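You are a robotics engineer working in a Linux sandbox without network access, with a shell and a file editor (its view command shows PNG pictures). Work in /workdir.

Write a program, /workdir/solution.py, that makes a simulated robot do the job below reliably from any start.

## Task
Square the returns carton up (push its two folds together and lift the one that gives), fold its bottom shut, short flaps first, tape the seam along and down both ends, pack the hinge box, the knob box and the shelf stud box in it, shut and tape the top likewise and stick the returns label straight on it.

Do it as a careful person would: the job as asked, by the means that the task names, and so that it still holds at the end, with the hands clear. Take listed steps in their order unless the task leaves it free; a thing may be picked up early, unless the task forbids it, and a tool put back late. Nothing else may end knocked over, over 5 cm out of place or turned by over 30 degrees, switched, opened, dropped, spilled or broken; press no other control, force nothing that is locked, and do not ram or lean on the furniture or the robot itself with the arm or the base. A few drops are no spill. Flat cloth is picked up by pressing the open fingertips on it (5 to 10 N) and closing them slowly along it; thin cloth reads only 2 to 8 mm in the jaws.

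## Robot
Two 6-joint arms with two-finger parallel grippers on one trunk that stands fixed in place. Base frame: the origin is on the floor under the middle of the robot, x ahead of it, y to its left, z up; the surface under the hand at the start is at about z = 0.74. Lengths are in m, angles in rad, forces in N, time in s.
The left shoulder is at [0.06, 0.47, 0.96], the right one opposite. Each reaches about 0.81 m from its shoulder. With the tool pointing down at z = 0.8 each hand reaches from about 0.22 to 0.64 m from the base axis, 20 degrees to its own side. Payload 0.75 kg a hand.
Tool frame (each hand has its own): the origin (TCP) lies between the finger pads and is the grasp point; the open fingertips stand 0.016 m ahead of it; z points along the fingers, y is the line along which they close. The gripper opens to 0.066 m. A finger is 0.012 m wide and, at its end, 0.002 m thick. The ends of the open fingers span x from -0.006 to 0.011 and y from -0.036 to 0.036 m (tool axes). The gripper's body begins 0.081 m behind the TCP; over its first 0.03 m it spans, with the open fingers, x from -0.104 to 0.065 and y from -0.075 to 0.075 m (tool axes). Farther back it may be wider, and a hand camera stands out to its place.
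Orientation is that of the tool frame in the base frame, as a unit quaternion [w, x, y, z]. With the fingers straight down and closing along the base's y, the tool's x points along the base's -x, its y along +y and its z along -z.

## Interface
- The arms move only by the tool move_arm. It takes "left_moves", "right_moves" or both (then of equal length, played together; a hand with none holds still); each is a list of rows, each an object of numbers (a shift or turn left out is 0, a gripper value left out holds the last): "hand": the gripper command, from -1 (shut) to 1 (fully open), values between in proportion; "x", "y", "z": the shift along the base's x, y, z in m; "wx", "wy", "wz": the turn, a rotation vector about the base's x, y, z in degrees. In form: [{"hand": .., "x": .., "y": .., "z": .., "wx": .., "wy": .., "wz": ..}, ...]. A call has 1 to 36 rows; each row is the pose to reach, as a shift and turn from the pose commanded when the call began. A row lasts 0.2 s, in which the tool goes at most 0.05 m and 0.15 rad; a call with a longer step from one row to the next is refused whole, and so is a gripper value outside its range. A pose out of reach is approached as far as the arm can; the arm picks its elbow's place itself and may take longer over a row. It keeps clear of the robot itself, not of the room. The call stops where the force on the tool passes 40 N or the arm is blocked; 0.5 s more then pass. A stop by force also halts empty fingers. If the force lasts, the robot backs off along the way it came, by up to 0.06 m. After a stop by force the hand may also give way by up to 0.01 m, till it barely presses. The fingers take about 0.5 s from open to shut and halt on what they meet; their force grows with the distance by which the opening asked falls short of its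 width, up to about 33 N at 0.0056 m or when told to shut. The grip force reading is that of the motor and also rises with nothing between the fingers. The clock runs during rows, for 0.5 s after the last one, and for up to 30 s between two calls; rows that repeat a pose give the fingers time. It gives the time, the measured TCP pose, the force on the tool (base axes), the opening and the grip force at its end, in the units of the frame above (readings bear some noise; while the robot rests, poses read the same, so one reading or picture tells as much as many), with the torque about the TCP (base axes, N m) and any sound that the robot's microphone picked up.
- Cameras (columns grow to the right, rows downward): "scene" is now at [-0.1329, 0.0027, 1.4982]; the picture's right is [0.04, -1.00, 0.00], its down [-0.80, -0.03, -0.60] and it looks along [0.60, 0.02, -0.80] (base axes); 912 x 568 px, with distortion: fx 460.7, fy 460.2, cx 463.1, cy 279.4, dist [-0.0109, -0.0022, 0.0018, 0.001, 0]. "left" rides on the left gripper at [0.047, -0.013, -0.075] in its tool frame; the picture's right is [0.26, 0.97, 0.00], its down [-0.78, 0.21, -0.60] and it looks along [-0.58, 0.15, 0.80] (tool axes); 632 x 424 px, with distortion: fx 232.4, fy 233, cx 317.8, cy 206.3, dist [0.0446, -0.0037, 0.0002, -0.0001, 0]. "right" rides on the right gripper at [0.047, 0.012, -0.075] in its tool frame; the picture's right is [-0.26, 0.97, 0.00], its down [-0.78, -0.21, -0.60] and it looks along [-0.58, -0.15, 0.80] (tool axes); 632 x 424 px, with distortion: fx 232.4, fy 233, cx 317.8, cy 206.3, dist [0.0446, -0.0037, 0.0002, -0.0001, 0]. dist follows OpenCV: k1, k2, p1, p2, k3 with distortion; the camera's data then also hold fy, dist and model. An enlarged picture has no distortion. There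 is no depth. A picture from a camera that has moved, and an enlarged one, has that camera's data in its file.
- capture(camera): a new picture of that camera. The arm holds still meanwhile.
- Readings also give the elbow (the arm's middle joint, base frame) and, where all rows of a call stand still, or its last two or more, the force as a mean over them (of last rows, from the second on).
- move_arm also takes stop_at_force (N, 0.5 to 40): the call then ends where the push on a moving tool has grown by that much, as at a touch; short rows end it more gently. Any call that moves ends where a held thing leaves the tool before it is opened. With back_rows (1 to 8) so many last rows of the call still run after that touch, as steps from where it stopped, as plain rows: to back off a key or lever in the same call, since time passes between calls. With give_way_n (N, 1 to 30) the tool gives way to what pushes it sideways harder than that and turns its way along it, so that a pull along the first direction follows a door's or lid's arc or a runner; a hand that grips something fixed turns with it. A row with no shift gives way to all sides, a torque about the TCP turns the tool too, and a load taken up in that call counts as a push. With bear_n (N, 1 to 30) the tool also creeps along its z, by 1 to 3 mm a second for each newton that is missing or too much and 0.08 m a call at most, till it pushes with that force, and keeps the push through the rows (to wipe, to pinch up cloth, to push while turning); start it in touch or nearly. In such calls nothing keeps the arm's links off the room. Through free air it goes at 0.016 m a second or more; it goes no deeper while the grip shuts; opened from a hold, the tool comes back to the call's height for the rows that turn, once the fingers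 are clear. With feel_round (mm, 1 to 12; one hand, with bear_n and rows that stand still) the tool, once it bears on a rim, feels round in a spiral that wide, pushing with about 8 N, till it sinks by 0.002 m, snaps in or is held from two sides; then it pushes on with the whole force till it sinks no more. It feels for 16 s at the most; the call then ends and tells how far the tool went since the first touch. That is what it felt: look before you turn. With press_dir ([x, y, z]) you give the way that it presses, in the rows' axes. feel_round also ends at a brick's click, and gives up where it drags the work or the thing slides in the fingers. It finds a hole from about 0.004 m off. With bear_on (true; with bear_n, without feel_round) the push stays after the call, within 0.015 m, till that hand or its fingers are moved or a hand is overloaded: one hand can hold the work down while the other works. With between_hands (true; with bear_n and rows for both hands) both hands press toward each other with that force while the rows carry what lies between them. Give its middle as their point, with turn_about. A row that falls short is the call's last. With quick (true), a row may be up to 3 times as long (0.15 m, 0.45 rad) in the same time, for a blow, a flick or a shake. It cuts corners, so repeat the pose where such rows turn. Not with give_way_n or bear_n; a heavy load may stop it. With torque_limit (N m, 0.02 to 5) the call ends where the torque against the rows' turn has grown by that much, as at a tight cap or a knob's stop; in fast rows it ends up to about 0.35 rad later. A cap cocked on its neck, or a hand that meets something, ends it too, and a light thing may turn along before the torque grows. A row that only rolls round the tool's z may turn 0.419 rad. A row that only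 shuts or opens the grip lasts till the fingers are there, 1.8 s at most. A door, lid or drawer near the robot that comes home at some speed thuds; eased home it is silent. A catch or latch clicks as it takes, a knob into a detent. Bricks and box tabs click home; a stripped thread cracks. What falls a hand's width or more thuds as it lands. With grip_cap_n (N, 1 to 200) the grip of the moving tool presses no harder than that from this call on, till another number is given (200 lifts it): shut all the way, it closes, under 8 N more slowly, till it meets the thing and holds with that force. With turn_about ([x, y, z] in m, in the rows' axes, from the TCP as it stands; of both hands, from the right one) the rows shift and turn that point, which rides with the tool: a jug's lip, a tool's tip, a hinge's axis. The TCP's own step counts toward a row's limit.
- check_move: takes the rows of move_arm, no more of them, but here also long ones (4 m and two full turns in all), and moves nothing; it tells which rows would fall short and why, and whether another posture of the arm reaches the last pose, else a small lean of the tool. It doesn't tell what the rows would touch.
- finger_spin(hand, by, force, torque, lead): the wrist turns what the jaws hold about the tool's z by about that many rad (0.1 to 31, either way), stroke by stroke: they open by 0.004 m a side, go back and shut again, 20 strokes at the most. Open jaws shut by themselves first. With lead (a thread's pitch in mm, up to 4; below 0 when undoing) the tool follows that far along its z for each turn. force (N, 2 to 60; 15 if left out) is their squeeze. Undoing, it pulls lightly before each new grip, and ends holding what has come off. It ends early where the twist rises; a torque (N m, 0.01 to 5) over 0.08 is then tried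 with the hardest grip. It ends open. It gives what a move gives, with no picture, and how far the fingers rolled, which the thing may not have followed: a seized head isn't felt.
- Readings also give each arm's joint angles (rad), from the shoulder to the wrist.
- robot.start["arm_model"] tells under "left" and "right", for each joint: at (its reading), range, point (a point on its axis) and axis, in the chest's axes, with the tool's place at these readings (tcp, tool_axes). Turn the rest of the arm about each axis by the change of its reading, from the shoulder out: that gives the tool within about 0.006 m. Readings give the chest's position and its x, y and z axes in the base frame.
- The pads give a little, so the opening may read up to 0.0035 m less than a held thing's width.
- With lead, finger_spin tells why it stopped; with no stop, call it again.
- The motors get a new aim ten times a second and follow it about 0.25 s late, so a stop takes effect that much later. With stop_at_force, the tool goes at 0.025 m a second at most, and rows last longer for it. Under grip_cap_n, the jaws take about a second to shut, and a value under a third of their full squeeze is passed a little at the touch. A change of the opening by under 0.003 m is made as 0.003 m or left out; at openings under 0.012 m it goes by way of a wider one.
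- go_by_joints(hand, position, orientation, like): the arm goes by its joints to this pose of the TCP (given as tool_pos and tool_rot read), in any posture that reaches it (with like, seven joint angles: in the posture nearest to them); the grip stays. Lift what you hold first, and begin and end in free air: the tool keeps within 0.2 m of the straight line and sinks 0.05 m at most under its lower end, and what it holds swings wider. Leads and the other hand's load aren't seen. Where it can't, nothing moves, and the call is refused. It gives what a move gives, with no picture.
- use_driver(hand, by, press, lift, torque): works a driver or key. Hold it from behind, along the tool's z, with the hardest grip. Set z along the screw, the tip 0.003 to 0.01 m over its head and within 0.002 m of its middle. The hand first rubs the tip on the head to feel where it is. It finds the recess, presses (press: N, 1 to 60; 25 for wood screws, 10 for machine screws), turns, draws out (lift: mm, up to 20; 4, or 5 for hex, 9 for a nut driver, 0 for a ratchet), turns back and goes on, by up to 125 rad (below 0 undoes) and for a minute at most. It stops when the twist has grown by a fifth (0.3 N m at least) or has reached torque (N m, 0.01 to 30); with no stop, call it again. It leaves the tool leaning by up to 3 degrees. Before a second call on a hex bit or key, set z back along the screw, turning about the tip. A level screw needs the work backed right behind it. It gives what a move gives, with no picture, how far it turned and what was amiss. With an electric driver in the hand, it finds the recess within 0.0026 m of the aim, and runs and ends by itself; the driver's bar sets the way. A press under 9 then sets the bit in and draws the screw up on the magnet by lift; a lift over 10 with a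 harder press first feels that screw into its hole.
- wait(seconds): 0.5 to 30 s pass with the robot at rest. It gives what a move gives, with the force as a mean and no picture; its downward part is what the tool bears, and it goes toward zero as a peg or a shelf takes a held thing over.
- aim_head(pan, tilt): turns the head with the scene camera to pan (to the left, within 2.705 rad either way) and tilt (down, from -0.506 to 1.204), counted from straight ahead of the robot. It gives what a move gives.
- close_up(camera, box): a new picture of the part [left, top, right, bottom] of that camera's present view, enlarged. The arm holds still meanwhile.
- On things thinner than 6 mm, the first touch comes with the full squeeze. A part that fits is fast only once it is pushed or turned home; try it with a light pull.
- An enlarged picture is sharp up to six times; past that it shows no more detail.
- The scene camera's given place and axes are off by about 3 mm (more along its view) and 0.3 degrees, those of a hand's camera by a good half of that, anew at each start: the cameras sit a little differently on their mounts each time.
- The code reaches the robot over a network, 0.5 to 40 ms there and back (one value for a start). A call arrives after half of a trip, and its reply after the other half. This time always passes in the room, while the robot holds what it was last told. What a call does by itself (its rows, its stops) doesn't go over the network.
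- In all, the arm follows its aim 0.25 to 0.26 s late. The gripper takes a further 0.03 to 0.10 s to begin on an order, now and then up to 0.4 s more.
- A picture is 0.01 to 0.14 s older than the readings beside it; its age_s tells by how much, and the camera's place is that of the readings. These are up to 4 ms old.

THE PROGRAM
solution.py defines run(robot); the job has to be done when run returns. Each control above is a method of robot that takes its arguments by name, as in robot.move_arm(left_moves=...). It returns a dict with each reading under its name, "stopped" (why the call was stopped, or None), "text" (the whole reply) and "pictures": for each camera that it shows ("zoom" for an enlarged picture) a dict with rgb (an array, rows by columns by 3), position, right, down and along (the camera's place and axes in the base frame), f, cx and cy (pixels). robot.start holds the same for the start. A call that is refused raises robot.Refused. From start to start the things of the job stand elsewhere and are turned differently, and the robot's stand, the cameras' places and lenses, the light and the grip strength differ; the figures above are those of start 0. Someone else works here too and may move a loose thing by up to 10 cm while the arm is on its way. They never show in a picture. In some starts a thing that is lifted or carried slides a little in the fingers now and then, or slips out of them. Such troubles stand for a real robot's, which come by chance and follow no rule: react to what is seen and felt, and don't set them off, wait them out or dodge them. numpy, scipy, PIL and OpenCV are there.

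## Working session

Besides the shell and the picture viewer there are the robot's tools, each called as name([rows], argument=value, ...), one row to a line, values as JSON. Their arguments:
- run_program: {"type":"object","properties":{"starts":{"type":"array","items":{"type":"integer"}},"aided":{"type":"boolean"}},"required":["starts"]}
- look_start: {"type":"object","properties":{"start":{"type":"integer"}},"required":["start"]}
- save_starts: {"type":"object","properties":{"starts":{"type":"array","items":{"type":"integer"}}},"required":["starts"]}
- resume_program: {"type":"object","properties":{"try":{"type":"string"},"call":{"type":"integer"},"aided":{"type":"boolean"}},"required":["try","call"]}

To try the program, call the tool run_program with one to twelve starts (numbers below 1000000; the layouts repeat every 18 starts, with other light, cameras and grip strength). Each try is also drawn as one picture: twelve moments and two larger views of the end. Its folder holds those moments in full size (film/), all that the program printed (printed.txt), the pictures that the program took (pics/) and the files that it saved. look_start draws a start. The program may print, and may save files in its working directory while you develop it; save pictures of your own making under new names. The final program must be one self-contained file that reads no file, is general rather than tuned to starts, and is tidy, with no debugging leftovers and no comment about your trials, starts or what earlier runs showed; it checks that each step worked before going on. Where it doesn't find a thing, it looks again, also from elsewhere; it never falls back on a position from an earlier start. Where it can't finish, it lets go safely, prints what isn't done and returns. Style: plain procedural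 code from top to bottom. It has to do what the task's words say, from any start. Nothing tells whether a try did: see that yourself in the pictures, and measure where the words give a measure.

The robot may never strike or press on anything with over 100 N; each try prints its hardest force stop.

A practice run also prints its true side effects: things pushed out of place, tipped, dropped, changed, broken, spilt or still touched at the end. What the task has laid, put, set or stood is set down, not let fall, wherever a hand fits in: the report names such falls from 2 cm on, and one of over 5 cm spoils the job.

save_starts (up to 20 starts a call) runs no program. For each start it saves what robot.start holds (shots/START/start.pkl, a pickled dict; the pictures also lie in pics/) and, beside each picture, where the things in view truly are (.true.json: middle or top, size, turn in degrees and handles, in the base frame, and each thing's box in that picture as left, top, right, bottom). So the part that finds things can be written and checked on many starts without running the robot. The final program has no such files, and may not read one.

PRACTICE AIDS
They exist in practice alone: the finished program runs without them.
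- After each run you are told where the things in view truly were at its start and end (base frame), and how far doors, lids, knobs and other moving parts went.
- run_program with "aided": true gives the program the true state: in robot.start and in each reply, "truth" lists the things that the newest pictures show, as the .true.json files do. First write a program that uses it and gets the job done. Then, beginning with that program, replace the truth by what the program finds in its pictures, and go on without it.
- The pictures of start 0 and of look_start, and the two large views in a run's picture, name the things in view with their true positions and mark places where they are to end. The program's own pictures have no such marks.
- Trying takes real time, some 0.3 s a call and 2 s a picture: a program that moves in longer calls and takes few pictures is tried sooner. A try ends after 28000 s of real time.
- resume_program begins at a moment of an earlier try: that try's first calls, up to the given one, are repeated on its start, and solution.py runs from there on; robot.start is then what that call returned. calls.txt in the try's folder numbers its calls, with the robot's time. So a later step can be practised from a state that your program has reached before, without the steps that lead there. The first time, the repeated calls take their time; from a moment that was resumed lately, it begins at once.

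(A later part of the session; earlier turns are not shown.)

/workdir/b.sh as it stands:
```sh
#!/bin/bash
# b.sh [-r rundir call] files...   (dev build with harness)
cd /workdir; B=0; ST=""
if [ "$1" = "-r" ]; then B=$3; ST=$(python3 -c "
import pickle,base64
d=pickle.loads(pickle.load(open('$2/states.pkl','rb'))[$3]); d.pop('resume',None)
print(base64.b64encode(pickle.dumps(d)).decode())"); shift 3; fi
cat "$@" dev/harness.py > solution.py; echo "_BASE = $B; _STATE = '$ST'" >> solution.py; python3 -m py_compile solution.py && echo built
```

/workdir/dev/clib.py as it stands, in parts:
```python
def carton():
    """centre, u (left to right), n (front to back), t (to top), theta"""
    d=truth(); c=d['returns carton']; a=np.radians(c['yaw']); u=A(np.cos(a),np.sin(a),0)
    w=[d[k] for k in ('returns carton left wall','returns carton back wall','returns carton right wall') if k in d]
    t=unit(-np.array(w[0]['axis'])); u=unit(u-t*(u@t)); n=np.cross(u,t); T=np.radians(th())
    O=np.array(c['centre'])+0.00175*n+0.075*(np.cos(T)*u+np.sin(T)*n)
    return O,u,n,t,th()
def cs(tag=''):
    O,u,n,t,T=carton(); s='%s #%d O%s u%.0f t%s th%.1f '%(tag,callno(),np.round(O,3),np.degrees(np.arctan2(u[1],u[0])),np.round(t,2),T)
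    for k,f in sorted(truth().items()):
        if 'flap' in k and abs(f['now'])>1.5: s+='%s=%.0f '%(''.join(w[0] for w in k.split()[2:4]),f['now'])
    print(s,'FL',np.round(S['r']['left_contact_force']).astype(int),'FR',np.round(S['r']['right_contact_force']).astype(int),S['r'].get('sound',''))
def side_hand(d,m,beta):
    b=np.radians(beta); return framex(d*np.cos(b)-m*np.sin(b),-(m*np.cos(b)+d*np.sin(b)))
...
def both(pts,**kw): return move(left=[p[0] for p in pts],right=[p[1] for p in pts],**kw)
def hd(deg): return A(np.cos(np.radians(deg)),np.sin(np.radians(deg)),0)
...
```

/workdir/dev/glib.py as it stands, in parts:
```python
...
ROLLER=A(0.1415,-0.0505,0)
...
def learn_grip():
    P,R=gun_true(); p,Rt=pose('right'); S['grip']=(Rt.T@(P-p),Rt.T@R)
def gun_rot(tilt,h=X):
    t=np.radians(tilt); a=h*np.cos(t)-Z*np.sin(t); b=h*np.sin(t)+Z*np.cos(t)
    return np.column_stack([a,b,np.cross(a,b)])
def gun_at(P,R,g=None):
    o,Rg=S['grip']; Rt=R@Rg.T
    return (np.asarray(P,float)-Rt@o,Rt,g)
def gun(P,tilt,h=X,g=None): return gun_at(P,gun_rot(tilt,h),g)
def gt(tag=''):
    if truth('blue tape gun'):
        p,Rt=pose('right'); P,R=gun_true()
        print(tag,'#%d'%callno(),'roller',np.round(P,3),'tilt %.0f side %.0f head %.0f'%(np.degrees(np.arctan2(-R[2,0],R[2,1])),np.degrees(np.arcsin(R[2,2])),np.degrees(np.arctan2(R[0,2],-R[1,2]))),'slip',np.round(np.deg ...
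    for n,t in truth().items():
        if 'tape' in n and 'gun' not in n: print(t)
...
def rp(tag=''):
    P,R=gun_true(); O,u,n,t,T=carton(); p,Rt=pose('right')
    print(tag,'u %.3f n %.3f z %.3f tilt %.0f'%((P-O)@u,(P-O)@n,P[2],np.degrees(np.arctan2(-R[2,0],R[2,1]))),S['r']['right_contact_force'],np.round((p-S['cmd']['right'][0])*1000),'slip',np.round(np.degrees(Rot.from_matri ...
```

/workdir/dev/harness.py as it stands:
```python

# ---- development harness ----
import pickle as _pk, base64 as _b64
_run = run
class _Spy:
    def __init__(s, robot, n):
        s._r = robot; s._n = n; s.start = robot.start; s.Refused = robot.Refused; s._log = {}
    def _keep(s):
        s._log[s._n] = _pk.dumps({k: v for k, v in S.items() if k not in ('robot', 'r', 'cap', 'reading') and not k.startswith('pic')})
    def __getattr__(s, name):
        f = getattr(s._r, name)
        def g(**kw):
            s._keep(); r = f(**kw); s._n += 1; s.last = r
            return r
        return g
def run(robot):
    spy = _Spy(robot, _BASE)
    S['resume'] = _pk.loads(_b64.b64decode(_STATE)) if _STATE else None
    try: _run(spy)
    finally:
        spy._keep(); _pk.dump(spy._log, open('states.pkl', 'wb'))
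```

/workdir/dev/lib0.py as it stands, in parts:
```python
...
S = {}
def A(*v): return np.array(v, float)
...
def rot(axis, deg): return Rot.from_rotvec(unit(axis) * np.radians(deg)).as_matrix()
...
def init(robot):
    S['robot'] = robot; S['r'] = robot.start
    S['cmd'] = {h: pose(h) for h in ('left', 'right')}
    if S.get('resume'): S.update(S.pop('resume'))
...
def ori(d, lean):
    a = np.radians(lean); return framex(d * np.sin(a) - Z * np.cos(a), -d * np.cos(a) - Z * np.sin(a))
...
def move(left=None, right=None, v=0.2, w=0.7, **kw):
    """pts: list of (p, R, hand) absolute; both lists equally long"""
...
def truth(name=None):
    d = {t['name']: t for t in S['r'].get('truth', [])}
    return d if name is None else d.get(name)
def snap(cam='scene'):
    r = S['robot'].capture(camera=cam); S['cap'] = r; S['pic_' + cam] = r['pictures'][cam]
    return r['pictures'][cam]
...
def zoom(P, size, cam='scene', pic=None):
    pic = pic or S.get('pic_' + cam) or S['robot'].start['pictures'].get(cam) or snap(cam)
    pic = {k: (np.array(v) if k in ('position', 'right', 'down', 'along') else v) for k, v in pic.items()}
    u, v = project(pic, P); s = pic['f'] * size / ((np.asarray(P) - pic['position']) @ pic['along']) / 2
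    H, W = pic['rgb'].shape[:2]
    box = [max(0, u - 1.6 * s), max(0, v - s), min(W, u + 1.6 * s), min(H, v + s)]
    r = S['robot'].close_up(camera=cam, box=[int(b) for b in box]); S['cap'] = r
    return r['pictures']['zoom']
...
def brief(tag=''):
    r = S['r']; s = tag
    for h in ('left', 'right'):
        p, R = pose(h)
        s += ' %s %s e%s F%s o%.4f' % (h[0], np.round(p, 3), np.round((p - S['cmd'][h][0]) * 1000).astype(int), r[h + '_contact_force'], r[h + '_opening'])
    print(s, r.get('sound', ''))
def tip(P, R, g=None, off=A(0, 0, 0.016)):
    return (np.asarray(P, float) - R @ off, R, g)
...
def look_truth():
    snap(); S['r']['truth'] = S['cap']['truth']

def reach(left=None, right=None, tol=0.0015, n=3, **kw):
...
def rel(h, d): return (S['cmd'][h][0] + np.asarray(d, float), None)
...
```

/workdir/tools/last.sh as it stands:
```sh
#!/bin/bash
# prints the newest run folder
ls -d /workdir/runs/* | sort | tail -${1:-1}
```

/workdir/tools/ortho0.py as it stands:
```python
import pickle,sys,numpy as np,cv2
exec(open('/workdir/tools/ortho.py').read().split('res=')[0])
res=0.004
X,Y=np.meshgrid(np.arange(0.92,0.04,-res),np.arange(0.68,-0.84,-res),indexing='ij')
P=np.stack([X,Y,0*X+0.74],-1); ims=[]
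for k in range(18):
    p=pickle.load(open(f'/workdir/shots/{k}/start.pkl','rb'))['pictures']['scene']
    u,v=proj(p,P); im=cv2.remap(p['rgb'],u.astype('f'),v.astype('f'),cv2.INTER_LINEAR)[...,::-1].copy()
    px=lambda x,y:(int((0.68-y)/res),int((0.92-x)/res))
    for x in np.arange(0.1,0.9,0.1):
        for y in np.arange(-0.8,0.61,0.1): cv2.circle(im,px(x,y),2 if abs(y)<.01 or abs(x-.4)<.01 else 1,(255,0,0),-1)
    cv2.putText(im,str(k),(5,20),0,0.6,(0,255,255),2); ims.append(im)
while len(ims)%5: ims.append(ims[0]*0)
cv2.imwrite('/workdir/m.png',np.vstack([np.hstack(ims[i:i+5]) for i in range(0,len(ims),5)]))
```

resume_program(try="runs/046_start0", call=202, aided=true)

```text
start 0: the program ran to its end; ended at 342 s after 16 calls; force stops 0; side effects: rt carton back bottom is still touched; rt gun is still touched; picture: runs/047_start0/film.png
truly, at the start (base frame, m): returns carton middle [0.375, -0.132, 0.742], turned -90.0 degrees; hinge box middle [0.338, 0.208, 0.759], turned -56.0 degrees; returns carton inside top [0.331, -0.133, 0.818], turned -90.0 degrees; knob box middle [0.325, 0.058, 0.759], turned 24.0 degrees; shelf stud box middle [0.531, 0.038, 0.754], turned 117.0 degrees; returns label middle [0.523, 0.204, 0.815], turned -117.0 degrees; returns carton left wall middle [0.375, -0.097, 0.748], turned to 2.0 degrees (shut 90.0, open 0.0); returns carton left bottom flap middle [0.29, -0.098, 0.748], turned to 0.0 degrees (shut 90.0, open 0.0); returns carton front bottom flap middle [0.287, -0.133, 0.742], turned to 0.0 degrees (shut 90.0, open 0.0); label feeder middle [0.546, 0.193, 0.777], turned -117.0 degrees; returns carton left top flap middle [0.46, -0.097, 0.748], turned to 0.0 degrees (shut 90.0,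 open 0.0); returns carton front top flap middle [0.464, -0.132, 0.742], turned to 0.0 degrees (shut 90.0, open 0.0); returns carton back wall middle [0.376, -0.282, 0.751], turned to 178.0 degrees (shut 90.0, open 0.0); returns carton back bottom flap middle [0.288, -0.283, 0.751], turned to 0.0 degrees (shut 90.0, open 0.0); returns carton back top flap middle [0.465, -0.282, 0.751], turned to 0.0 degrees (shut 90.0, open 0.0)
truly, at the end (base frame, m): returns carton middle [0.377, -0.102, 0.866], turned 2.0 degrees; hinge box middle [0.301, 0.423, 0.759], turned 0.0 degrees; returns carton inside top [0.375, -0.026, 0.911], turned 2.0 degrees; knob box middle [0.292, 0.335, 0.759], turned 0.0 degrees; returns label middle [0.523, 0.204, 0.815], turned -117.0 degrees; returns carton back bottom flap middle [0.38, 0.013, 0.917], turned to 90.3 degrees (shut 90.0, open 0.0); returns carton left bottom flap middle [0.304, -0.029, 0.913], turned to 90.0 degrees (shut 90.0, open 0.0); blue tape gun middle [0.394, -0.303, 1.084], turned 0.0 degrees; returns carton back wall middle [0.379, 0.051, 0.866], turned to 92.4 degrees (shut 90.0, open 0.0); returns carton front bottom flap middle [0.376, -0.064, 0.917], turned to 90.3 degrees (shut 90.0, open 0.0); returns carton left wall middle [0.266, -0.028, 0.866], turned to 87.6 degrees (shut 90.0, open 0.0); returns carton back top flap middle [0.379, 0.051, 0.778], turned to 1.1 degrees (shut 90.0, open 0.0); returns carton left top flap middle [0.266, -0.028, 0.782], turned to 0.4 degrees (shut 90.0, open 0.0); returns carton front top flap middle [0.377, -0.1, 0.778], turned to 2.9 degrees (shut 90.0, open 0.0); label feeder middle [0.546, 0.193, 0.777], turned -117.0 degrees
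truly, parts that move: returns carton left wall turns from 90 (shut) to 0 (open) degrees: 2 at the start, 2 to 87.6 on the way, 87.6 at the end; returns carton left bottom flap turns from 90 (shut) to 0 (open) degrees: 0 at the start, 0 to 90 on the way, 90 at the end; returns carton front bottom flap turns from 90 (shut) to 0 (open) degrees: 0 at the start, 0 to 90.3 on the way, 90.3 at the end; returns carton left top flap turns from 90 (shut) to 0 (open) degrees: 0 at the start, 0 to 0.4 on the way, 0.4 at the end; returns carton front top flap turns from 90 (shut) to 0 (open) degrees: 0 at the start, 0 to 3.8 on the way, 2.9 at the end; returns carton back wall turns from 90 (shut) to 0 (open) degrees: 178 at the start, 92.4 to 178 on the way, 92.4 at the end; returns carton back bottom flap turns from 90 (shut) to 0 (open) degrees: 0 at the start, 0 to 90.3 on the way, 90.3 at the end; returns carton back top flap turns from 90 (shut) to 0 (open) degrees: 0 at the start, 0 to 1.2 on the way, 1.1 at the end
 #204 O[ 0.377 -0.025  0.866] u2 t[-0. -0. -1.] th87.6 bb=90 fb=90 ft=3 lb=90 rb=90  FL [-3  3 19] FR [3 2 4] 
top u 0.011 n -0.005 z 0.930 tilt 49 [2.8, 2.4, 1.0] [7. 0. 2.] slip [ 2.  1. -1.] 0.0218 [ 0.377 -0.025] 
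top u -0.052 n -0.004 z 0.930 tilt 44 [1.7, 1.4, -0.5] [ 5.  2. -1.] slip [ 2.  1. -1.] 0.0218 [ 0.377 -0.025] 
top u -0.104 n -0.003 z 0.930 tilt 41 [1.7, 3.5, -2.7] [ 3.  2. -2.] slip [ 2.  2. -1.] 0.0216 [ 0.377 -0.025] 
top u -0.122 n -0.003 z 0.924 tilt 43 [1.3, 2.7, -5.1] [ 1.  2. -5.] slip [1. 2. 0.] 0.0216 [ 0.377 -0.025] 
down u -0.129 n -0.005 z 0.919 tilt 42 [1.5, 2.2, -4.2] [ 3.  2. -5.] slip [1. 2. 1.] 0.0216 [ 0.377 -0.025] 
down u -0.128 n -0.005 z 0.919 tilt 39 [0.9, 0.5, -1.0] [ 3. -0.  0.] slip [0. 2. 0.] 0.0216 [ 0.377 -0.025] 
down u -0.127 n -0.001 z 0.912 tilt 38 [-2.0, 0.9, -2.6] [-5.  1.  0.] slip [0. 2. 1.] 0.0216 [ 0.377 -0.025] 
down u -0.127 n -0.000 z 0.903 tilt 38 [-4.5, 0.9, -2.2] [-13.   2.   0.] slip [-0.  1.  2.] 0.0218 [ 0.377 -0.025] 
down u -0.127 n 0.002 z 0.885 tilt 39 [-4.7, -0.3, -1.5] [-14.   3.   1.] slip [-2.  1.  4.] 0.0222 [ 0.377 -0.025] 
down u -0.128 n 0.002 z 0.870 tilt 39 [-3.5, 0.7, -1.4] [-14.   3.   1.] slip [-2.  1.  4.] 0.0222 [ 0.377 -0.025] 
down u -0.129 n 0.001 z 0.855 tilt 40 [-3.7, 0.9, -1.2] [-13.   1.   1.] slip [-2.  1.  5.] 0.0224 [ 0.377 -0.025]
```

```bash
cd /workdir && cp $(ls $(tools/last.sh)/pics/*zoom.png | tail -1) m.png
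```

```text
(no output)
```

View /workdir/m.png

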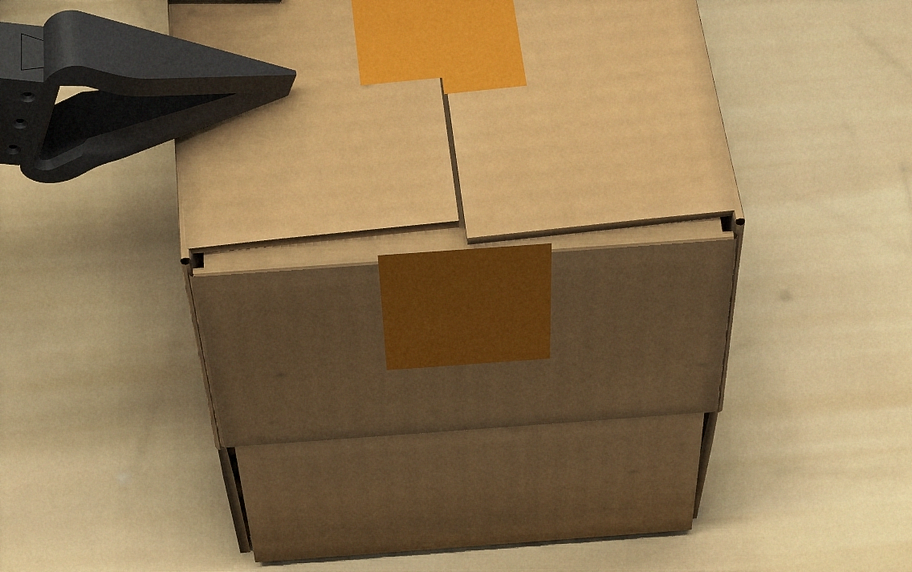

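```bash
cd /workdir
cat > dev/e31.py <<'EOF'
exec(open('/dev/null').read())
def run(robot):
    init(robot); look_truth(); learn_grip()
    O,u,n,t,T=carton(); top=O[2]+0.054; C=A(O[0],O[1],top); far=C+u*0.1135; h=u
    move(right=[gun(far+A(0.04,-0.15,0.06),80,h),gun(far+u*0.04+Z*0.02,86,h),gun(far+u*0.035-Z*0.04,86,h)]); look_truth(); learn_grip(); rp('pre')
    for a,b in ((0.012,0.04),(0.0,0.04),(-0.010,0.04),(-0.018,0.04),(-0.018,0.02),(-0.018,0.005),(-0.018,-0.005)):
        move(right=gun(far+u*a-Z*b,86-a*150,h),v=0.03); rp('far')
    move(right=[gun(far+u*0.03,88,h),gun(far+u*0.08+A(0,-0.08,-0.06),90,h)]); snap('right')
EOF
sed -i 1d dev/e31.py; ./b.sh -r runs/047_start0 218 dev/lib0.py dev/clib.py dev/glib.py dev/e31.py; rm -f m.png
```

```text
built
```

resume_program(try="runs/047_start0", call=218, aided=true)

```text
start 0: the program ran to its end; ended at 354 s after 12 calls; force stops 0; side effects: rt carton back bottom is still touched; rt gun is still touched; picture: runs/048_start0/film.png
truly, at the start (base frame, m): returns carton middle [0.375, -0.132, 0.742], turned -90.0 degrees; hinge box middle [0.338, 0.208, 0.759], turned -56.0 degrees; returns carton inside top [0.331, -0.133, 0.818], turned -90.0 degrees; knob box middle [0.325, 0.058, 0.759], turned 24.0 degrees; shelf stud box middle [0.531, 0.038, 0.754], turned 117.0 degrees; returns label middle [0.523, 0.204, 0.815], turned -117.0 degrees; returns carton left wall middle [0.375, -0.097, 0.748], turned to 2.0 degrees (shut 90.0, open 0.0); returns carton left bottom flap middle [0.29, -0.098, 0.748], turned to 0.0 degrees (shut 90.0, open 0.0); returns carton front bottom flap middle [0.287, -0.133, 0.742], turned to 0.0 degrees (shut 90.0, open 0.0); label feeder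 middle [0.546, 0.193, 0.777], turned -117.0 degrees; returns carton left top flap middle [0.46, -0.097, 0.748], turned to 0.0 degrees (shut 90.0, open 0.0); returns carton front top flap middle [0.464, -0.132, 0.742], turned to 0.0 degrees (shut 90.0, open 0.0); returns carton back wall middle [0.376, -0.282, 0.751], turned to 178.0 degrees (shut 90.0, open 0.0); returns carton back bottom flap middle [0.288, -0.283, 0.751], turned to 0.0 degrees (shut 90.0, open 0.0); returns carton back top flap middle [0.465, -0.282, 0.751], turned to 0.0 degrees (shut 90.0, open 0.0)
truly, at the end (base frame, m): returns carton middle [0.377, -0.102, 0.866], turned 2.0 degrees; hinge box middle [0.301, 0.423, 0.759], turned 0.0 degrees; returns carton inside top [0.375, -0.026, 0.911], turned 2.0 degrees; knob box middle [0.292, 0.335, 0.759], turned 0.0 degrees; shelf stud box middle [0.531, 0.038, 0.754], turned 117.0 degrees; returns label middle [0.523, 0.204, 0.815], turned -117.0 degrees; returns carton back bottom flap middle [0.38, 0.013, 0.917], turned to 90.3 degrees (shut 90.0, open 0.0); returns carton left bottom flap middle [0.304, -0.029, 0.913], turned to 90.0 degrees (shut 90.0, open 0.0); blue tape gun middle [0.623, -0.097, 0.982], turned 101.0 degrees; returns carton back wall middle [0.379, 0.051, 0.866], turned to 92.4 degrees (shut 90.0, open 0.0); returns carton front bottom flap middle [0.376, -0.064, 0.917], turned to 90.3 degrees (shut 90.0, open 0.0); returns carton left wall middle [0.266, -0.028, 0.866], turned to 87.6 degrees (shut 90.0, open 0.0); returns carton right bottom flap middle [0.452, -0.022, 0.913], turned to 90.0 degrees (shut 90.0, open 0.0); returns carton back top flap middle [0.379, 0.051, 0.778], turned to 1.1 degrees (shut 90.0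, open 0.0); returns carton right wall middle [0.49, -0.022, 0.866], turned to 87.6 degrees (shut 90.0, open 0.0); returns carton left top flap middle [0.266, -0.028, 0.782], turned to 0.4 degrees (shut 90.0, open 0.0)
truly, parts that move: returns carton left wall turns from 90 (shut) to 0 (open) degrees: 2 at the start, 2 to 87.6 on the way, 87.6 at the end; returns carton left bottom flap turns from 90 (shut) to 0 (open) degrees: 0 at the start, 0 to 90 on the way, 90 at the end; returns carton front bottom flap turns from 90 (shut) to 0 (open) degrees: 0 at the start, 0 to 90.3 on the way, 90.3 at the end; returns carton left top flap turns from 90 (shut) to 0 (open) degrees: 0 at the start, 0 to 0.4 on the way, 0.4 at the end; returns carton front top flap turns from 90 (shut) to 0 (open) degrees: 0 at the start, 0 to 2.9 on the way, 2.8 at the end; returns carton back wall turns from 90 (shut) to 0 (open) degrees: 178 at the start, 92.4 to 178 on the way, 92.4 at the end; returns carton back bottom flap turns from 90 (shut) to 0 (open) degrees: 0 at the start, 0 to 90.3 on the way, 90.3 at the end; returns carton back top flap turns from 90 (shut) to 0 (open) degrees: 0 at the start, 0 to 1.2 on the way, 1.1 at the end
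pre u 0.153 n 0.007 z 0.864 tilt 84 [0.5, 0.0, -2.7] [  1.   3. -11.] slip [6. 3. 2.] 0.0218 [ 0.377 -0.025] 
far u 0.127 n -0.007 z 0.851 tilt 86 [6.9, 2.9, -4.9] [  7.   0. -30.] slip [4. 4. 1.] 0.0218 [ 0.377 -0.025] 
far u 0.125 n -0.005 z 0.852 tilt 86 [7.7, 2.6, -5.9] [ 11.  -3. -28.] slip [4. 5. 0.] 0.0216 [ 0.377 -0.025] 
far u 0.126 n -0.008 z 0.853 tilt 85 [8.9, 3.2, -5.7] [ 13.  -4. -27.] slip [ 6.  5. -1.] 0.0218 [ 0.377 -0.025] 
far u 0.126 n -0.006 z 0.853 tilt 84 [10.2, 3.3, -4.7] [ 15.  -6. -25.] slip [ 2.  6. -3.] 0.0222 [ 0.377 -0.025] 
far u 0.125 n -0.006 z 0.863 tilt 84 [4.3, 0.2, -7.2] [ 15.  -6. -34.] slip [ 3.  6. -4.] 0.0224 [ 0.377 -0.025] 
far u 0.124 n -0.006 z 0.878 tilt 85 [4.9, 0.4, -6.7] [ 15.  -6. -34.] slip [ 2.  6. -4.] 0.0224 [ 0.377 -0.025] 
far u 0.127 n -0.006 z 0.888 tilt 84 [4.4, 0.7, -6.6] [ 15.  -6. -34.] slip [ 3.  6. -4.] 0.0224 [ 0.377 -0.025]
```

```bash
cd /workdir && cp $(ls $(tools/last.sh)/pics/*right.png | tail -1) m.png
```

```text
(no output)
```

View /workdir/m.png

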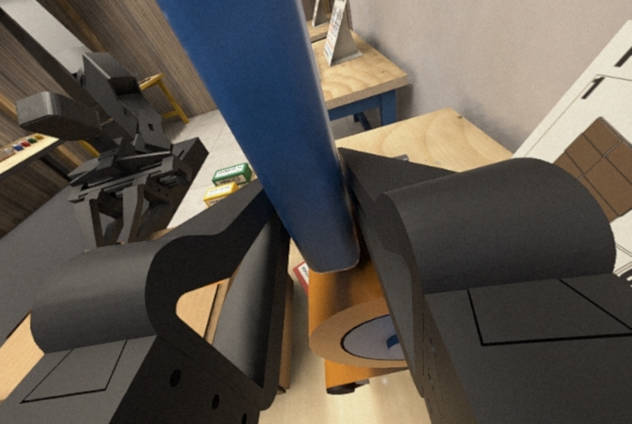

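```bash
cd /workdir && cat >> dev/glib.py <<'EOF'
def put_gun(c,yaw):
    Rg=rot(Z,yaw); Q=A(0,-0.010,-0.029); Q0=c+Rg@(ROLLER+Q); R1=gun_rot(40,rot(Z,-30)@X); rv=Rot.from_matrix(R1@Rg.T).as_rotvec(); pts=[]
    move(right=gun_at(Q0+A(-0.05,0.03,0.1),R1),w=0.5); look_truth(); learn_grip(); gt('over')
    for s in np.linspace(0.7,0.0,8):
        R=Rot.from_rotvec(rv*s).as_matrix()@Rg; pts.append(gun_at(Q0-R@Q+Z*0.006,R))
    move(right=pts[:1],v=0.08,w=0.4); gt('nose'); move(right=pts[1:],w=0.4); gt('down')
    move(right=[(None,None,0.3)]*3); gt('open'); move(right=rel('right',Z*0.1)); print(truth('blue tape gun'),S['r'].get('sound'))
EOF
cat > dev/e32.py <<'EOF'
def run(robot):
    init(robot); S['r']=robot.aim_head(pan=-0.4,tilt=0.9)
    move(right=gun(A(0.55,-0.25,0.92),70,hd(-10)))
    put_gun(A(0.502,-0.543,0.769),10)
    R=ori(hd(105),25)
    move(right=[(A(0.45,-0.3,0.98),ori(hd(50),20)),(A(0.55,-0.14,0.9),R,1)]); snap('right')
EOF
./b.sh -r runs/048_start0 230 dev/lib0.py dev/clib.py dev/glib.py dev/e32.py; rm -f m.png
```

```text
built
```

resume_program(try="runs/048_start0", call=230, aided=true)

```text
start 0: the program ran to its end; ended at 372 s after 10 calls; force stops 0; side effects: rt carton back bottom is still touched; picture: runs/049_start0/film.png
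truly, at the start (base frame, m): returns carton middle [0.375, -0.132, 0.742], turned -90.0 degrees; hinge box middle [0.338, 0.208, 0.759], turned -56.0 degrees; returns carton inside top [0.331, -0.133, 0.818], turned -90.0 degrees; knob box middle [0.325, 0.058, 0.759], turned 24.0 degrees; shelf stud box middle [0.531, 0.038, 0.754], turned 117.0 degrees; returns label middle [0.523, 0.204, 0.815], turned -117.0 degrees; returns carton left wall middle [0.375, -0.097, 0.748], turned to 2.0 degrees (shut 90.0, open 0.0); returns carton left bottom flap middle [0.29, -0.098, 0.748], turned to 0.0 degrees (shut 90.0, open 0.0); returns carton front bottom flap middle [0.287, -0.133, 0.742], turned to 0.0 degrees (shut 90.0, open 0.0); label feeder middle [0.546, 0.193, 0.777], turned -117.0 degrees; returns carton left top flap middle [0.46, -0.097, 0.748], turned to 0.0 degrees (shut 90.0, open 0.0); returns carton front top flap middle [0.464, -0.132, 0.742], turned to 0.0 degrees (shut 90.0, open 0.0); returns carton back wall middle [0.376, -0.282, 0.751], turned to 178.0 degrees (shut 90.0, open 0.0); returns carton back bottom flap middle [0.288, -0.283, 0.751], turned to 0.0 degrees (shut 90.0, open 0.0); returns carton back top flap middle [0.465, -0.282, 0.751], turned to 0.0 degrees (shut 90.0, open 0.0)
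truly, at the end (base frame, m): returns carton middle [0.377, -0.102, 0.866], turned 2.0 degrees; hinge box middle [0.301, 0.423, 0.759], turned 0.0 degrees; returns carton inside top [0.375, -0.025, 0.911], turned 2.0 degrees; knob box middle [0.292, 0.335, 0.759], turned 0.0 degrees; shelf stud box middle [0.531, 0.038, 0.754], turned 117.0 degrees; returns label middle [0.523, 0.204, 0.815], turned -117.0 degrees; returns carton back bottom flap middle [0.38, 0.013, 0.917], turned to 90.3 degrees (shut 90.0, open 0.0); returns carton left bottom flap middle [0.304, -0.029, 0.913], turned to 90.0 degrees (shut 90.0, open 0.0); returns carton back wall middle [0.379, 0.052, 0.866], turned to 92.4 degrees (shut 90.0, open 0.0); returns carton front bottom flap middle [0.376, -0.064, 0.917], turned to 90.2 degrees (shut 90.0, open 0.0); returns carton left wall middle [0.266, -0.028, 0.866], turned to 87.6 degrees (shut 90.0, open 0.0); returns carton right bottom flap middle [0.452, -0.022, 0.913], turned to 90.0 degrees (shut 90.0, open 0.0); returns carton right wall middle [0.49, -0.022, 0.866], turned to 87.6 degrees (shut 90.0, open 0.0); returns carton back top flap middle [0.379, 0.051, 0.778], turned to 1.2 degrees (shut 90.0, open 0.0); returns carton right top flap middle [0.49, -0.022, 0.782], turned to 0.0 degrees (shut 90.0, open 0.0); returns carton left top flap middle [0.266, -0.028, 0.782], turned to 0.4 degrees (shut 90.0, open 0.0)
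truly, parts that move: returns carton left wall turns from 90 (shut) to 0 (open) degrees: 2 at the start, 2 to 87.6 on the way, 87.6 at the end; returns carton left bottom flap turns from 90 (shut) to 0 (open) degrees: 0 at the start, 0 to 90 on the way, 90 at the end; returns carton front bottom flap turns from 90 (shut) to 0 (open) degrees: 0 at the start, 0 to 90.3 on the way, 90.2 at the end; returns carton left top flap turns from 90 (shut) to 0 (open) degrees: 0 at the start, 0 to 0.4 on the way, 0.4 at the end; returns carton front top flap turns from 90 (shut) to 0 (open) degrees: 0 at the start, 0 to 2.9 on the way, 2.8 at the end; returns carton back wall turns from 90 (shut) to 0 (open) degrees: 178 at the start, 92.4 to 178 on the way, 92.4 at the end; returns carton back bottom flap turns from 90 (shut) to 0 (open) degrees: 0 at the start, 0 to 90.3 on the way, 90.3 at the end; returns carton back top flap turns from 90 (shut) to 0 (open) degrees: 0 at the start, 0 to 1.2 on the way, 1.2 at the end
over #234 roller [ 0.61  -0.527  0.844] tilt 40 side -6 head -28 slip [1. 9. 1.] F [-0.6, -1.3, -2.1] 0.0216 
nose #235 roller [ 0.639 -0.599  0.763] tilt 27 side 25 head -14 slip [2. 9. 1.] F [-2.9, 2.3, -3.2] 0.0216 
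down #236 roller [ 0.647 -0.558  0.768] tilt 64 side 87 head 74 slip [ 0. 10. -0.] F [4.1, -1.6, -4.1] 0.0216 
open #237 roller [ 0.647 -0.555  0.769] tilt -83 side 90 head -70 slip [ 1.  8. -3.] F [2.8, -1.7, -1.7] 0.0428 
{'name': 'blue tape gun', 'centre': [0.498, -0.538, 0.769], 'size': [0.307, 0.125, 0.058], 'yaw': 13.0, 'tilt': 0, 'foot_top_z': [0.74, 0.798], 'handles': [[0.411, -0.576, 0.769]]} None
```

```bash
cd /workdir && cp $(ls $(tools/last.sh)/pics/*right.png | tail -1) m.png
```

```text
(no output)
```

View /workdir/m.png

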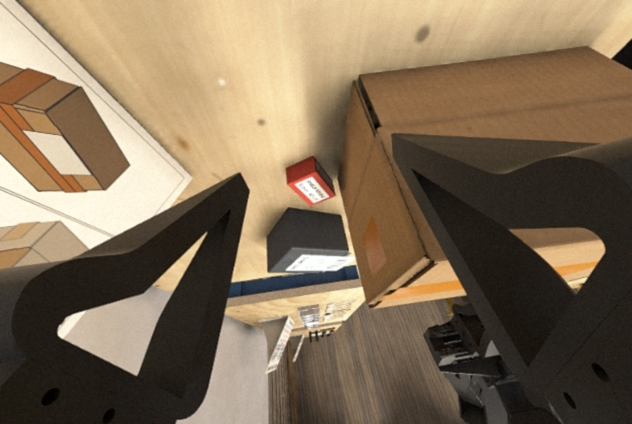

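```bash
cd /workdir; python3 tools/ortho0.py; python3 - <<'EOF'
import json
for k in range(18):
    j=json.load(open('/workdir/shots/%d/pics/000_scene.true.json'%k)); T={t['name']:t for t in (j if isinstance(j,list) else j['things'])}
    s='%2d '%k
    for n,a in (('returns carton','C'),('label feeder','F'),('returns label','L'),('hinge box','H'),('knob box','K'),('shelf stud box','S')):
        t=T.get(n); s+='%s(%.2f,%5.2f,%4.0f) '%(a,*t['centre'][:2],t['yaw']) if t else a+'( -- )            '
    print(s)
EOF
```

```text
 0 C(0.38,-0.13, -90) F(0.55, 0.19,-117) L(0.52, 0.20,-117) H(0.34, 0.21, -56) K(0.33, 0.06,  24) S(0.53, 0.04, 117) 
 1 C(0.43,-0.08, -79) F(0.42, 0.25, -64) L(0.40, 0.24, -64) H(0.26, 0.25, 177) K(0.28, 0.08, 100) S(0.43, 0.10, -31) 
 2 C(0.48,-0.08, -95) F(0.63, 0.27, -66) L(0.60, 0.26, -66) H(0.42, 0.28, 153) K(0.41, 0.12, -10) S(0.55, 0.09,  23) 
 3 C(0.39,-0.04,-114) F(0.48, 0.27, -75) L(0.45, 0.26, -75) H(0.44, 0.13,  -9) K(0.26, 0.19, -75) S(0.32, 0.31, -73) 
 4 C( -- )            F( -- )            L(0.60, 0.19,-106) H(0.50, 0.21, -86) K(0.39, 0.10,  10) S(0.62, 0.06,-178) 
 5 C( -- )            F( -- )            L(0.58, 0.17, -97) H(0.45, 0.24, 179) K(0.35, 0.07,  33) S(0.53, 0.04, 158) 
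 6 C(0.42,-0.06, -84) F(0.58, 0.31, -95) L(0.56, 0.31, -95) H(0.45, 0.28, -33) K(0.37, 0.11, 163) S(0.53, 0.16,  54) 
 7 C(0.46,-0.18, -58) F(0.68, 0.13, -66) L(0.66, 0.12, -66) H(0.47, 0.16,  29) K(0.49, 0.00, 178) S(0.64,-0.07,  24) 
 8 C(0.42,-0.14,-117) F(0.60, 0.12, -91) L(0.57, 0.12, -91) H(0.33, 0.16,  -1) K(0.47, 0.05,-174) S(0.60,-0.04, -97) 
 9 C(0.31,-0.25, -90) F(0.39, 0.13, -54) L(0.36, 0.12, -54) H(0.24, 0.16,-104) K(0.24,-0.03, 106) S(0.40,-0.08, -24) 
10 C(0.40,-0.16,-112) F(0.50, 0.12, -90) L(0.47, 0.12, -90) H(0.38, 0.11, -76) K(0.25, 0.04,  84) S(0.53,-0.01,  94) 
11 C(0.40,-0.15, -97) F(0.61, 0.12, -79) L(0.59, 0.12, -79) H(0.32, 0.29,  82) K(0.36, 0.06,-103) S(0.48, 0.04, -87) 
12 C( -- )            F(0.60, 0.05, -80) L(0.58, 0.05, -80) H(0.50,-0.08,-149) K(0.49, 0.04,  85) S(0.36,-0.12,-162) 
13 C(0.36,-0.17, -90) F(0.50, 0.12, -90) L(0.47, 0.12, -90) H(0.34, 0.19,  38) K(0.25, 0.04,  26) S(0.51, 0.01,  27) 
14 C(0.43,-0.16,-123) F(0.50, 0.17, -90) L(0.47, 0.17, -90) H(0.26, 0.10,-142) K(0.32, 0.28, 125) S(0.53, 0.02,  62) 
15 C(0.49,-0.05, -94) F(0.57, 0.34, -80) L(0.54, 0.33, -80) H(0.43, 0.26,  18) K(0.37, 0.37, -42) S(0.45, 0.12,  58) 
16 C(0.36,-0.12, -83) F(0.56, 0.12, -98) L(0.54, 0.13, -98) H(0.25, 0.19, -93) K(0.38, 0.05, 143) S(0.44, 0.15, 124) 
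17 C(0.43,-0.19, -60) F(0.66, 0.17, -88) L(0.64, 0.17, -88) H(0.35, 0.12, -89) K(0.38, 0.00,-128) S(0.49, 0.04, -81) 
```

View /workdir/m.png

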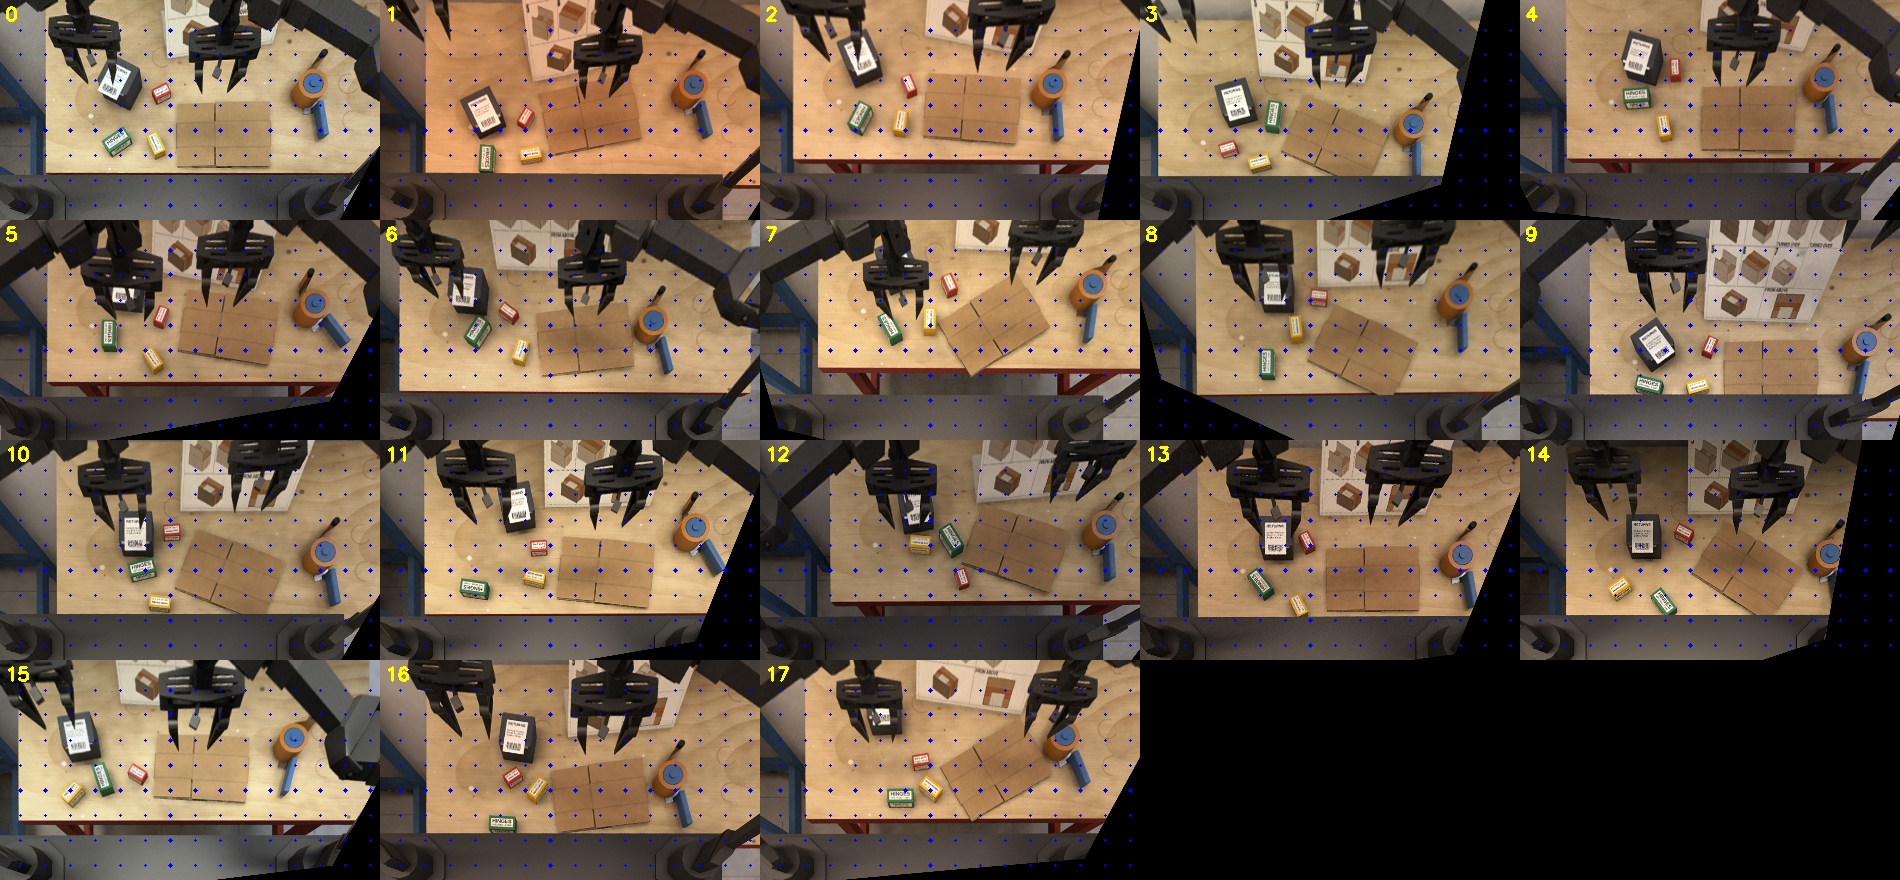

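```bash
cd /workdir
cat > dev/e33.py <<'EOF'
def flip_pair(Cg,u,rho,gap,beta):
    n=np.cross(Z,u); m=Z*np.cos(np.radians(rho))+u*np.sin(np.radians(rho))
    return tip(Cg+n*(0.0785+gap),ori(rot(Z,10)@-n,62),-1),tip(Cg-n*(0.0785+gap),side_hand(n,m,beta),1,A(0.002,0,0.016))
def run(robot):
    init(robot); S['r']=robot.aim_head(pan=-0.05,tilt=0.9); look_truth()
    O,u,n,t,T=carton(); Cg=A(O[0],O[1],0.866)
    L,R=flip_pair(Cg,u,180,0.03,-15)
    move(left=rel('left',Z*0.05),right=[(A(0.5,-0.24,0.98),ori(Y,45))])
    move(left=[(L[0]+Z*0.08,L[1],-1)],right=[flip_pair(Cg+Z*0.06,u,r,0.08,b)[1] for r,b in ((0,30),(60,10),(120,0),(180,-15))],w=0.74)
    reach(left=L,right=R); brief('beside')
    both([flip_pair(Cg,u,180,-0.014,-15)],v=0.04); brief('squeeze'); cs()
    both([flip_pair(Cg+Z*0.065,u,180,-0.014,0)],v=0.08); brief('lift'); cs()
    for r0 in (180,120,60):
        both([flip_pair(Cg+Z*0.07,u,r,-0.014,0) for r in np.linspace(r0-10,r0-60,6)],w=0.5); brief('roll'); cs()
    both([flip_pair(A(O[0],O[1],0.81),u,0,-0.014,25)],v=0.08); cs()
    both([flip_pair(A(O[0],O[1],0.79),u,0,-0.014,27)],v=0.04); brief('down'); cs()
    both([flip_pair(A(O[0],O[1],0.80),u,0,0.03,27)],v=0.06); cs()
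    both([flip_pair(A(O[0],O[1],0.96),u,0,0.05,40)]); cs(); zoom(O,0.3,pic=snap())
EOF
./b.sh -r runs/049_start0 240 dev/lib0.py dev/clib.py dev/glib.py dev/e33.py; rm -f m.png
```

```text
built
```

resume_program(try="runs/049_start0", call=240, aided=true)

```text
start 0: the program ran to its end; ended at 401 s after 17 calls; force stops 0; side effects: none; picture: runs/050_start0/film.png
truly, at the start (base frame, m): returns carton middle [0.375, -0.132, 0.742], turned -90.0 degrees; hinge box middle [0.338, 0.208, 0.759], turned -56.0 degrees; returns carton inside top [0.331, -0.133, 0.818], turned -90.0 degrees; knob box middle [0.325, 0.058, 0.759], turned 24.0 degrees; shelf stud box middle [0.531, 0.038, 0.754], turned 117.0 degrees; returns label middle [0.523, 0.204, 0.815], turned -117.0 degrees; returns carton left wall middle [0.375, -0.097, 0.748], turned to 2.0 degrees (shut 90.0, open 0.0); returns carton left bottom flap middle [0.29, -0.098, 0.748], turned to 0.0 degrees (shut 90.0, open 0.0); returns carton front bottom flap middle [0.287, -0.133, 0.742], turned to 0.0 degrees (shut 90.0, open 0.0); label feeder middle [0.546, 0.193, 0.777], turned -117.0 degrees; returns carton left top flap middle [0.46, -0.097, 0.748], turned to 0.0 degrees (shut 90.0, open 0.0); returns carton front top flap middle [0.464, -0.132, 0.742], turned to 0.0 degrees (shut 90.0, open 0.0); returns carton back wall middle [0.376, -0.282, 0.751], turned to 178.0 degrees (shut 90.0, open 0.0); returns carton back bottom flap middle [0.288, -0.283, 0.751], turned to 0.0 degrees (shut 90.0, open 0.0); returns carton back top flap middle [0.465, -0.282, 0.751], turned to 0.0 degrees (shut 90.0, open 0.0)
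truly, at the end (base frame, m): returns carton middle [0.386, -0.099, 0.792], turned -178.0 degrees; hinge box middle [0.301, 0.423, 0.759], turned 0.0 degrees; returns carton inside top [0.384, -0.022, 0.748], turned -178.0 degrees; knob box middle [0.292, 0.335, 0.759], turned 0.0 degrees; shelf stud box middle [0.531, 0.038, 0.754], turned 116.0 degrees; returns label middle [0.523, 0.204, 0.815], turned -117.0 degrees; returns carton back top flap middle [0.376, 0.054, 0.881], turned to 0.0 degrees (shut 90.0, open 0.0); returns carton front top flap middle [0.386, -0.098, 0.881], turned to 1.1 degrees (shut 90.0, open 0.0); returns carton back wall middle [0.376, 0.054, 0.792], turned to 92.5 degrees (shut 90.0, open 0.0); returns carton right top flap middle [0.269, -0.026, 0.877], turned to 0.1 degrees (shut 90.0, open 0.0); returns carton left top flap middle [0.493, -0.019, 0.877], turned to 0.4 degrees (shut 90.0, open 0.0); returns carton back bottom flap middle [0.377, 0.016, 0.742], turned to 90.3 degrees (shut 90.0, open 0.0); returns carton right wall middle [0.269, -0.025, 0.792], turned to 87.5 degrees (shut 90.0, open 0.0); returns carton front bottom flap middle [0.385, -0.061, 0.742], turned to 90.2 degrees (shut 90.0, open 0.0); returns carton left wall middle [0.493, -0.019, 0.792], turned to 87.5 degrees (shut 90.0, open 0.0); label feeder middle [0.546, 0.193, 0.777], turned -117.0 degrees
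truly, parts that move: returns carton left wall turns from 90 (shut) to 0 (open) degrees: 2 at the start, 2 to 87.6 on the way, 87.5 at the end; returns carton left bottom flap turns from 90 (shut) to 0 (open) degrees: 0 at the start, 0 to 90 on the way, 90 at the end; returns carton front bottom flap turns from 90 (shut) to 0 (open) degrees: 0 at the start, 0 to 90.3 on the way, 90.2 at the end; returns carton left top flap turns from 90 (shut) to 0 (open) degrees: 0 at the start, 0 to 0.4 on the way, 0.4 at the end; returns carton front top flap turns from 90 (shut) to 0 (open) degrees: 0 at the start, 0 to 1.6 on the way, 1.1 at the end; returns carton back wall turns from 90 (shut) to 0 (open) degrees: 178 at the start, 92.4 to 178 on the way, 92.5 at the end; returns carton back bottom flap turns from 90 (shut) to 0 (open) degrees: 0 at the start, 0 to 90.3 on the way, 90.3 at the end; returns carton back top flap turns from 90 (shut) to 0 (open) degrees: 0 at the start, 0 to 2.1 on the way, 0 at the end
beside l [0.371 0.097 0.872] e[ 0 -1  4] F[-0.4, -1.0, 1.2] o0.0000 r [ 0.382 -0.15   0.867] e[-3 -1  4] F[-2.3, -1.3, 1.0] o0.0656 
squeeze l [0.383 0.074 0.866] e[10 21 -8] F[-3.3, 15.4, 1.3] o0.0000 r [ 0.388 -0.122  0.87 ] e[  8 -17   2] F[-3.5, -14.3, 4.4] o0.0656 
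 #247 O[ 0.386 -0.022  0.866] u3 t[-0. -0. -1.] th87.6 bb=90 fb=90 lb=90 rb=90  FL [-3 15  1] FR [ -4 -14   4] 
lift l [0.386 0.073 0.918] e[ 14  20 -21] F[-0.8, 11.9, -3.6] o0.0000 r [ 0.394 -0.121  0.922] e[ 14 -15  -7] F[2.2, -10.1, -1.7] o0.0656 
 #248 O[ 0.391 -0.023  0.915] u3 t[-0.02 -0.09 -1.  ] th87.6 bb=90 fb=90 lb=90 rb=90  FL [-1 12 -4] FR [  2 -10  -2] 
roll l [0.386 0.073 0.923] e[ 14  20 -20] F[-0.3, 12.1, -3.7] o0.0000 r [ 0.395 -0.12   0.928] e[ 13 -15  -7] F[1.2, -12.2, -1.6] o0.0656 
 #249 O[ 0.39  -0.024  0.919] u23 t[ 0.85 -0.06 -0.53] th87.5 bb=90 fb=90 lb=90 rb=90  FL [ 0 12 -4] FR [  1 -12  -2] 
roll l [0.387 0.073 0.924] e[ 14  20 -20] F[-0.3, 11.9, -2.7] o0.0000 r [ 0.398 -0.12   0.93 ] e[ 16 -15  -7] F[3.6, -10.1, -2.9] o0.0656 
 #250 O[ 0.391 -0.022  0.935] u173 t[0.88 0.03 0.48] th87.5 bb=90 fb=90 lb=90 rb=90  FL [ 0 12 -3] FR [  4 -10  -3] 
roll l [0.387 0.073 0.925] e[ 15  20 -18] F[-0.9, 9.8, -2.5] o0.0000 r [ 0.397 -0.121  0.932] e[ 17 -16  -6] F[3.3, -8.0, -3.1] o0.0656 
 #251 O[ 0.384 -0.023  0.931] u-179 t[0.02 0.08 1.  ] th87.5 bb=90 fb=90 lb=90 rb=90  FL [-1 10 -2] FR [ 3 -8 -3] 
 #252 O[ 0.38  -0.025  0.792] u-179 t[-0. -0.  1.] th87.5 bb=90 fb=90 lb=90 rb=90  FL [0 9 1] FR [ -2 -12   2] 
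down l [0.384 0.073 0.792] e[12 20 -6] F[-2.3, 11.3, 2.9] o0.0000 r [ 0.388 -0.121  0.799] e[  8 -18   0] F[-1.5, -10.7, 1.3] o0.0656 
 #253 O[ 0.38  -0.022  0.792] u-179 t[-0. -0.  1.] th87.5 bb=90 fb=90 lb=90 rb=90  FL [-2 11  3] FR [ -2 -11   1] 
 #254 O[ 0.38  -0.022  0.792] u-178 t[-0. -0.  1.] th87.5 bb=90 fb=90 lb=90 rb=90  FL [ 2 -2 -3] FR [ 2  1 -2] 
 #255 O[ 0.38  -0.022  0.792] u-178 t[-0. -0.  1.] th87.5 bb=90 fb=90 rb=90  FL [ 0  0 -2] FR [ 0  0 -2]
```

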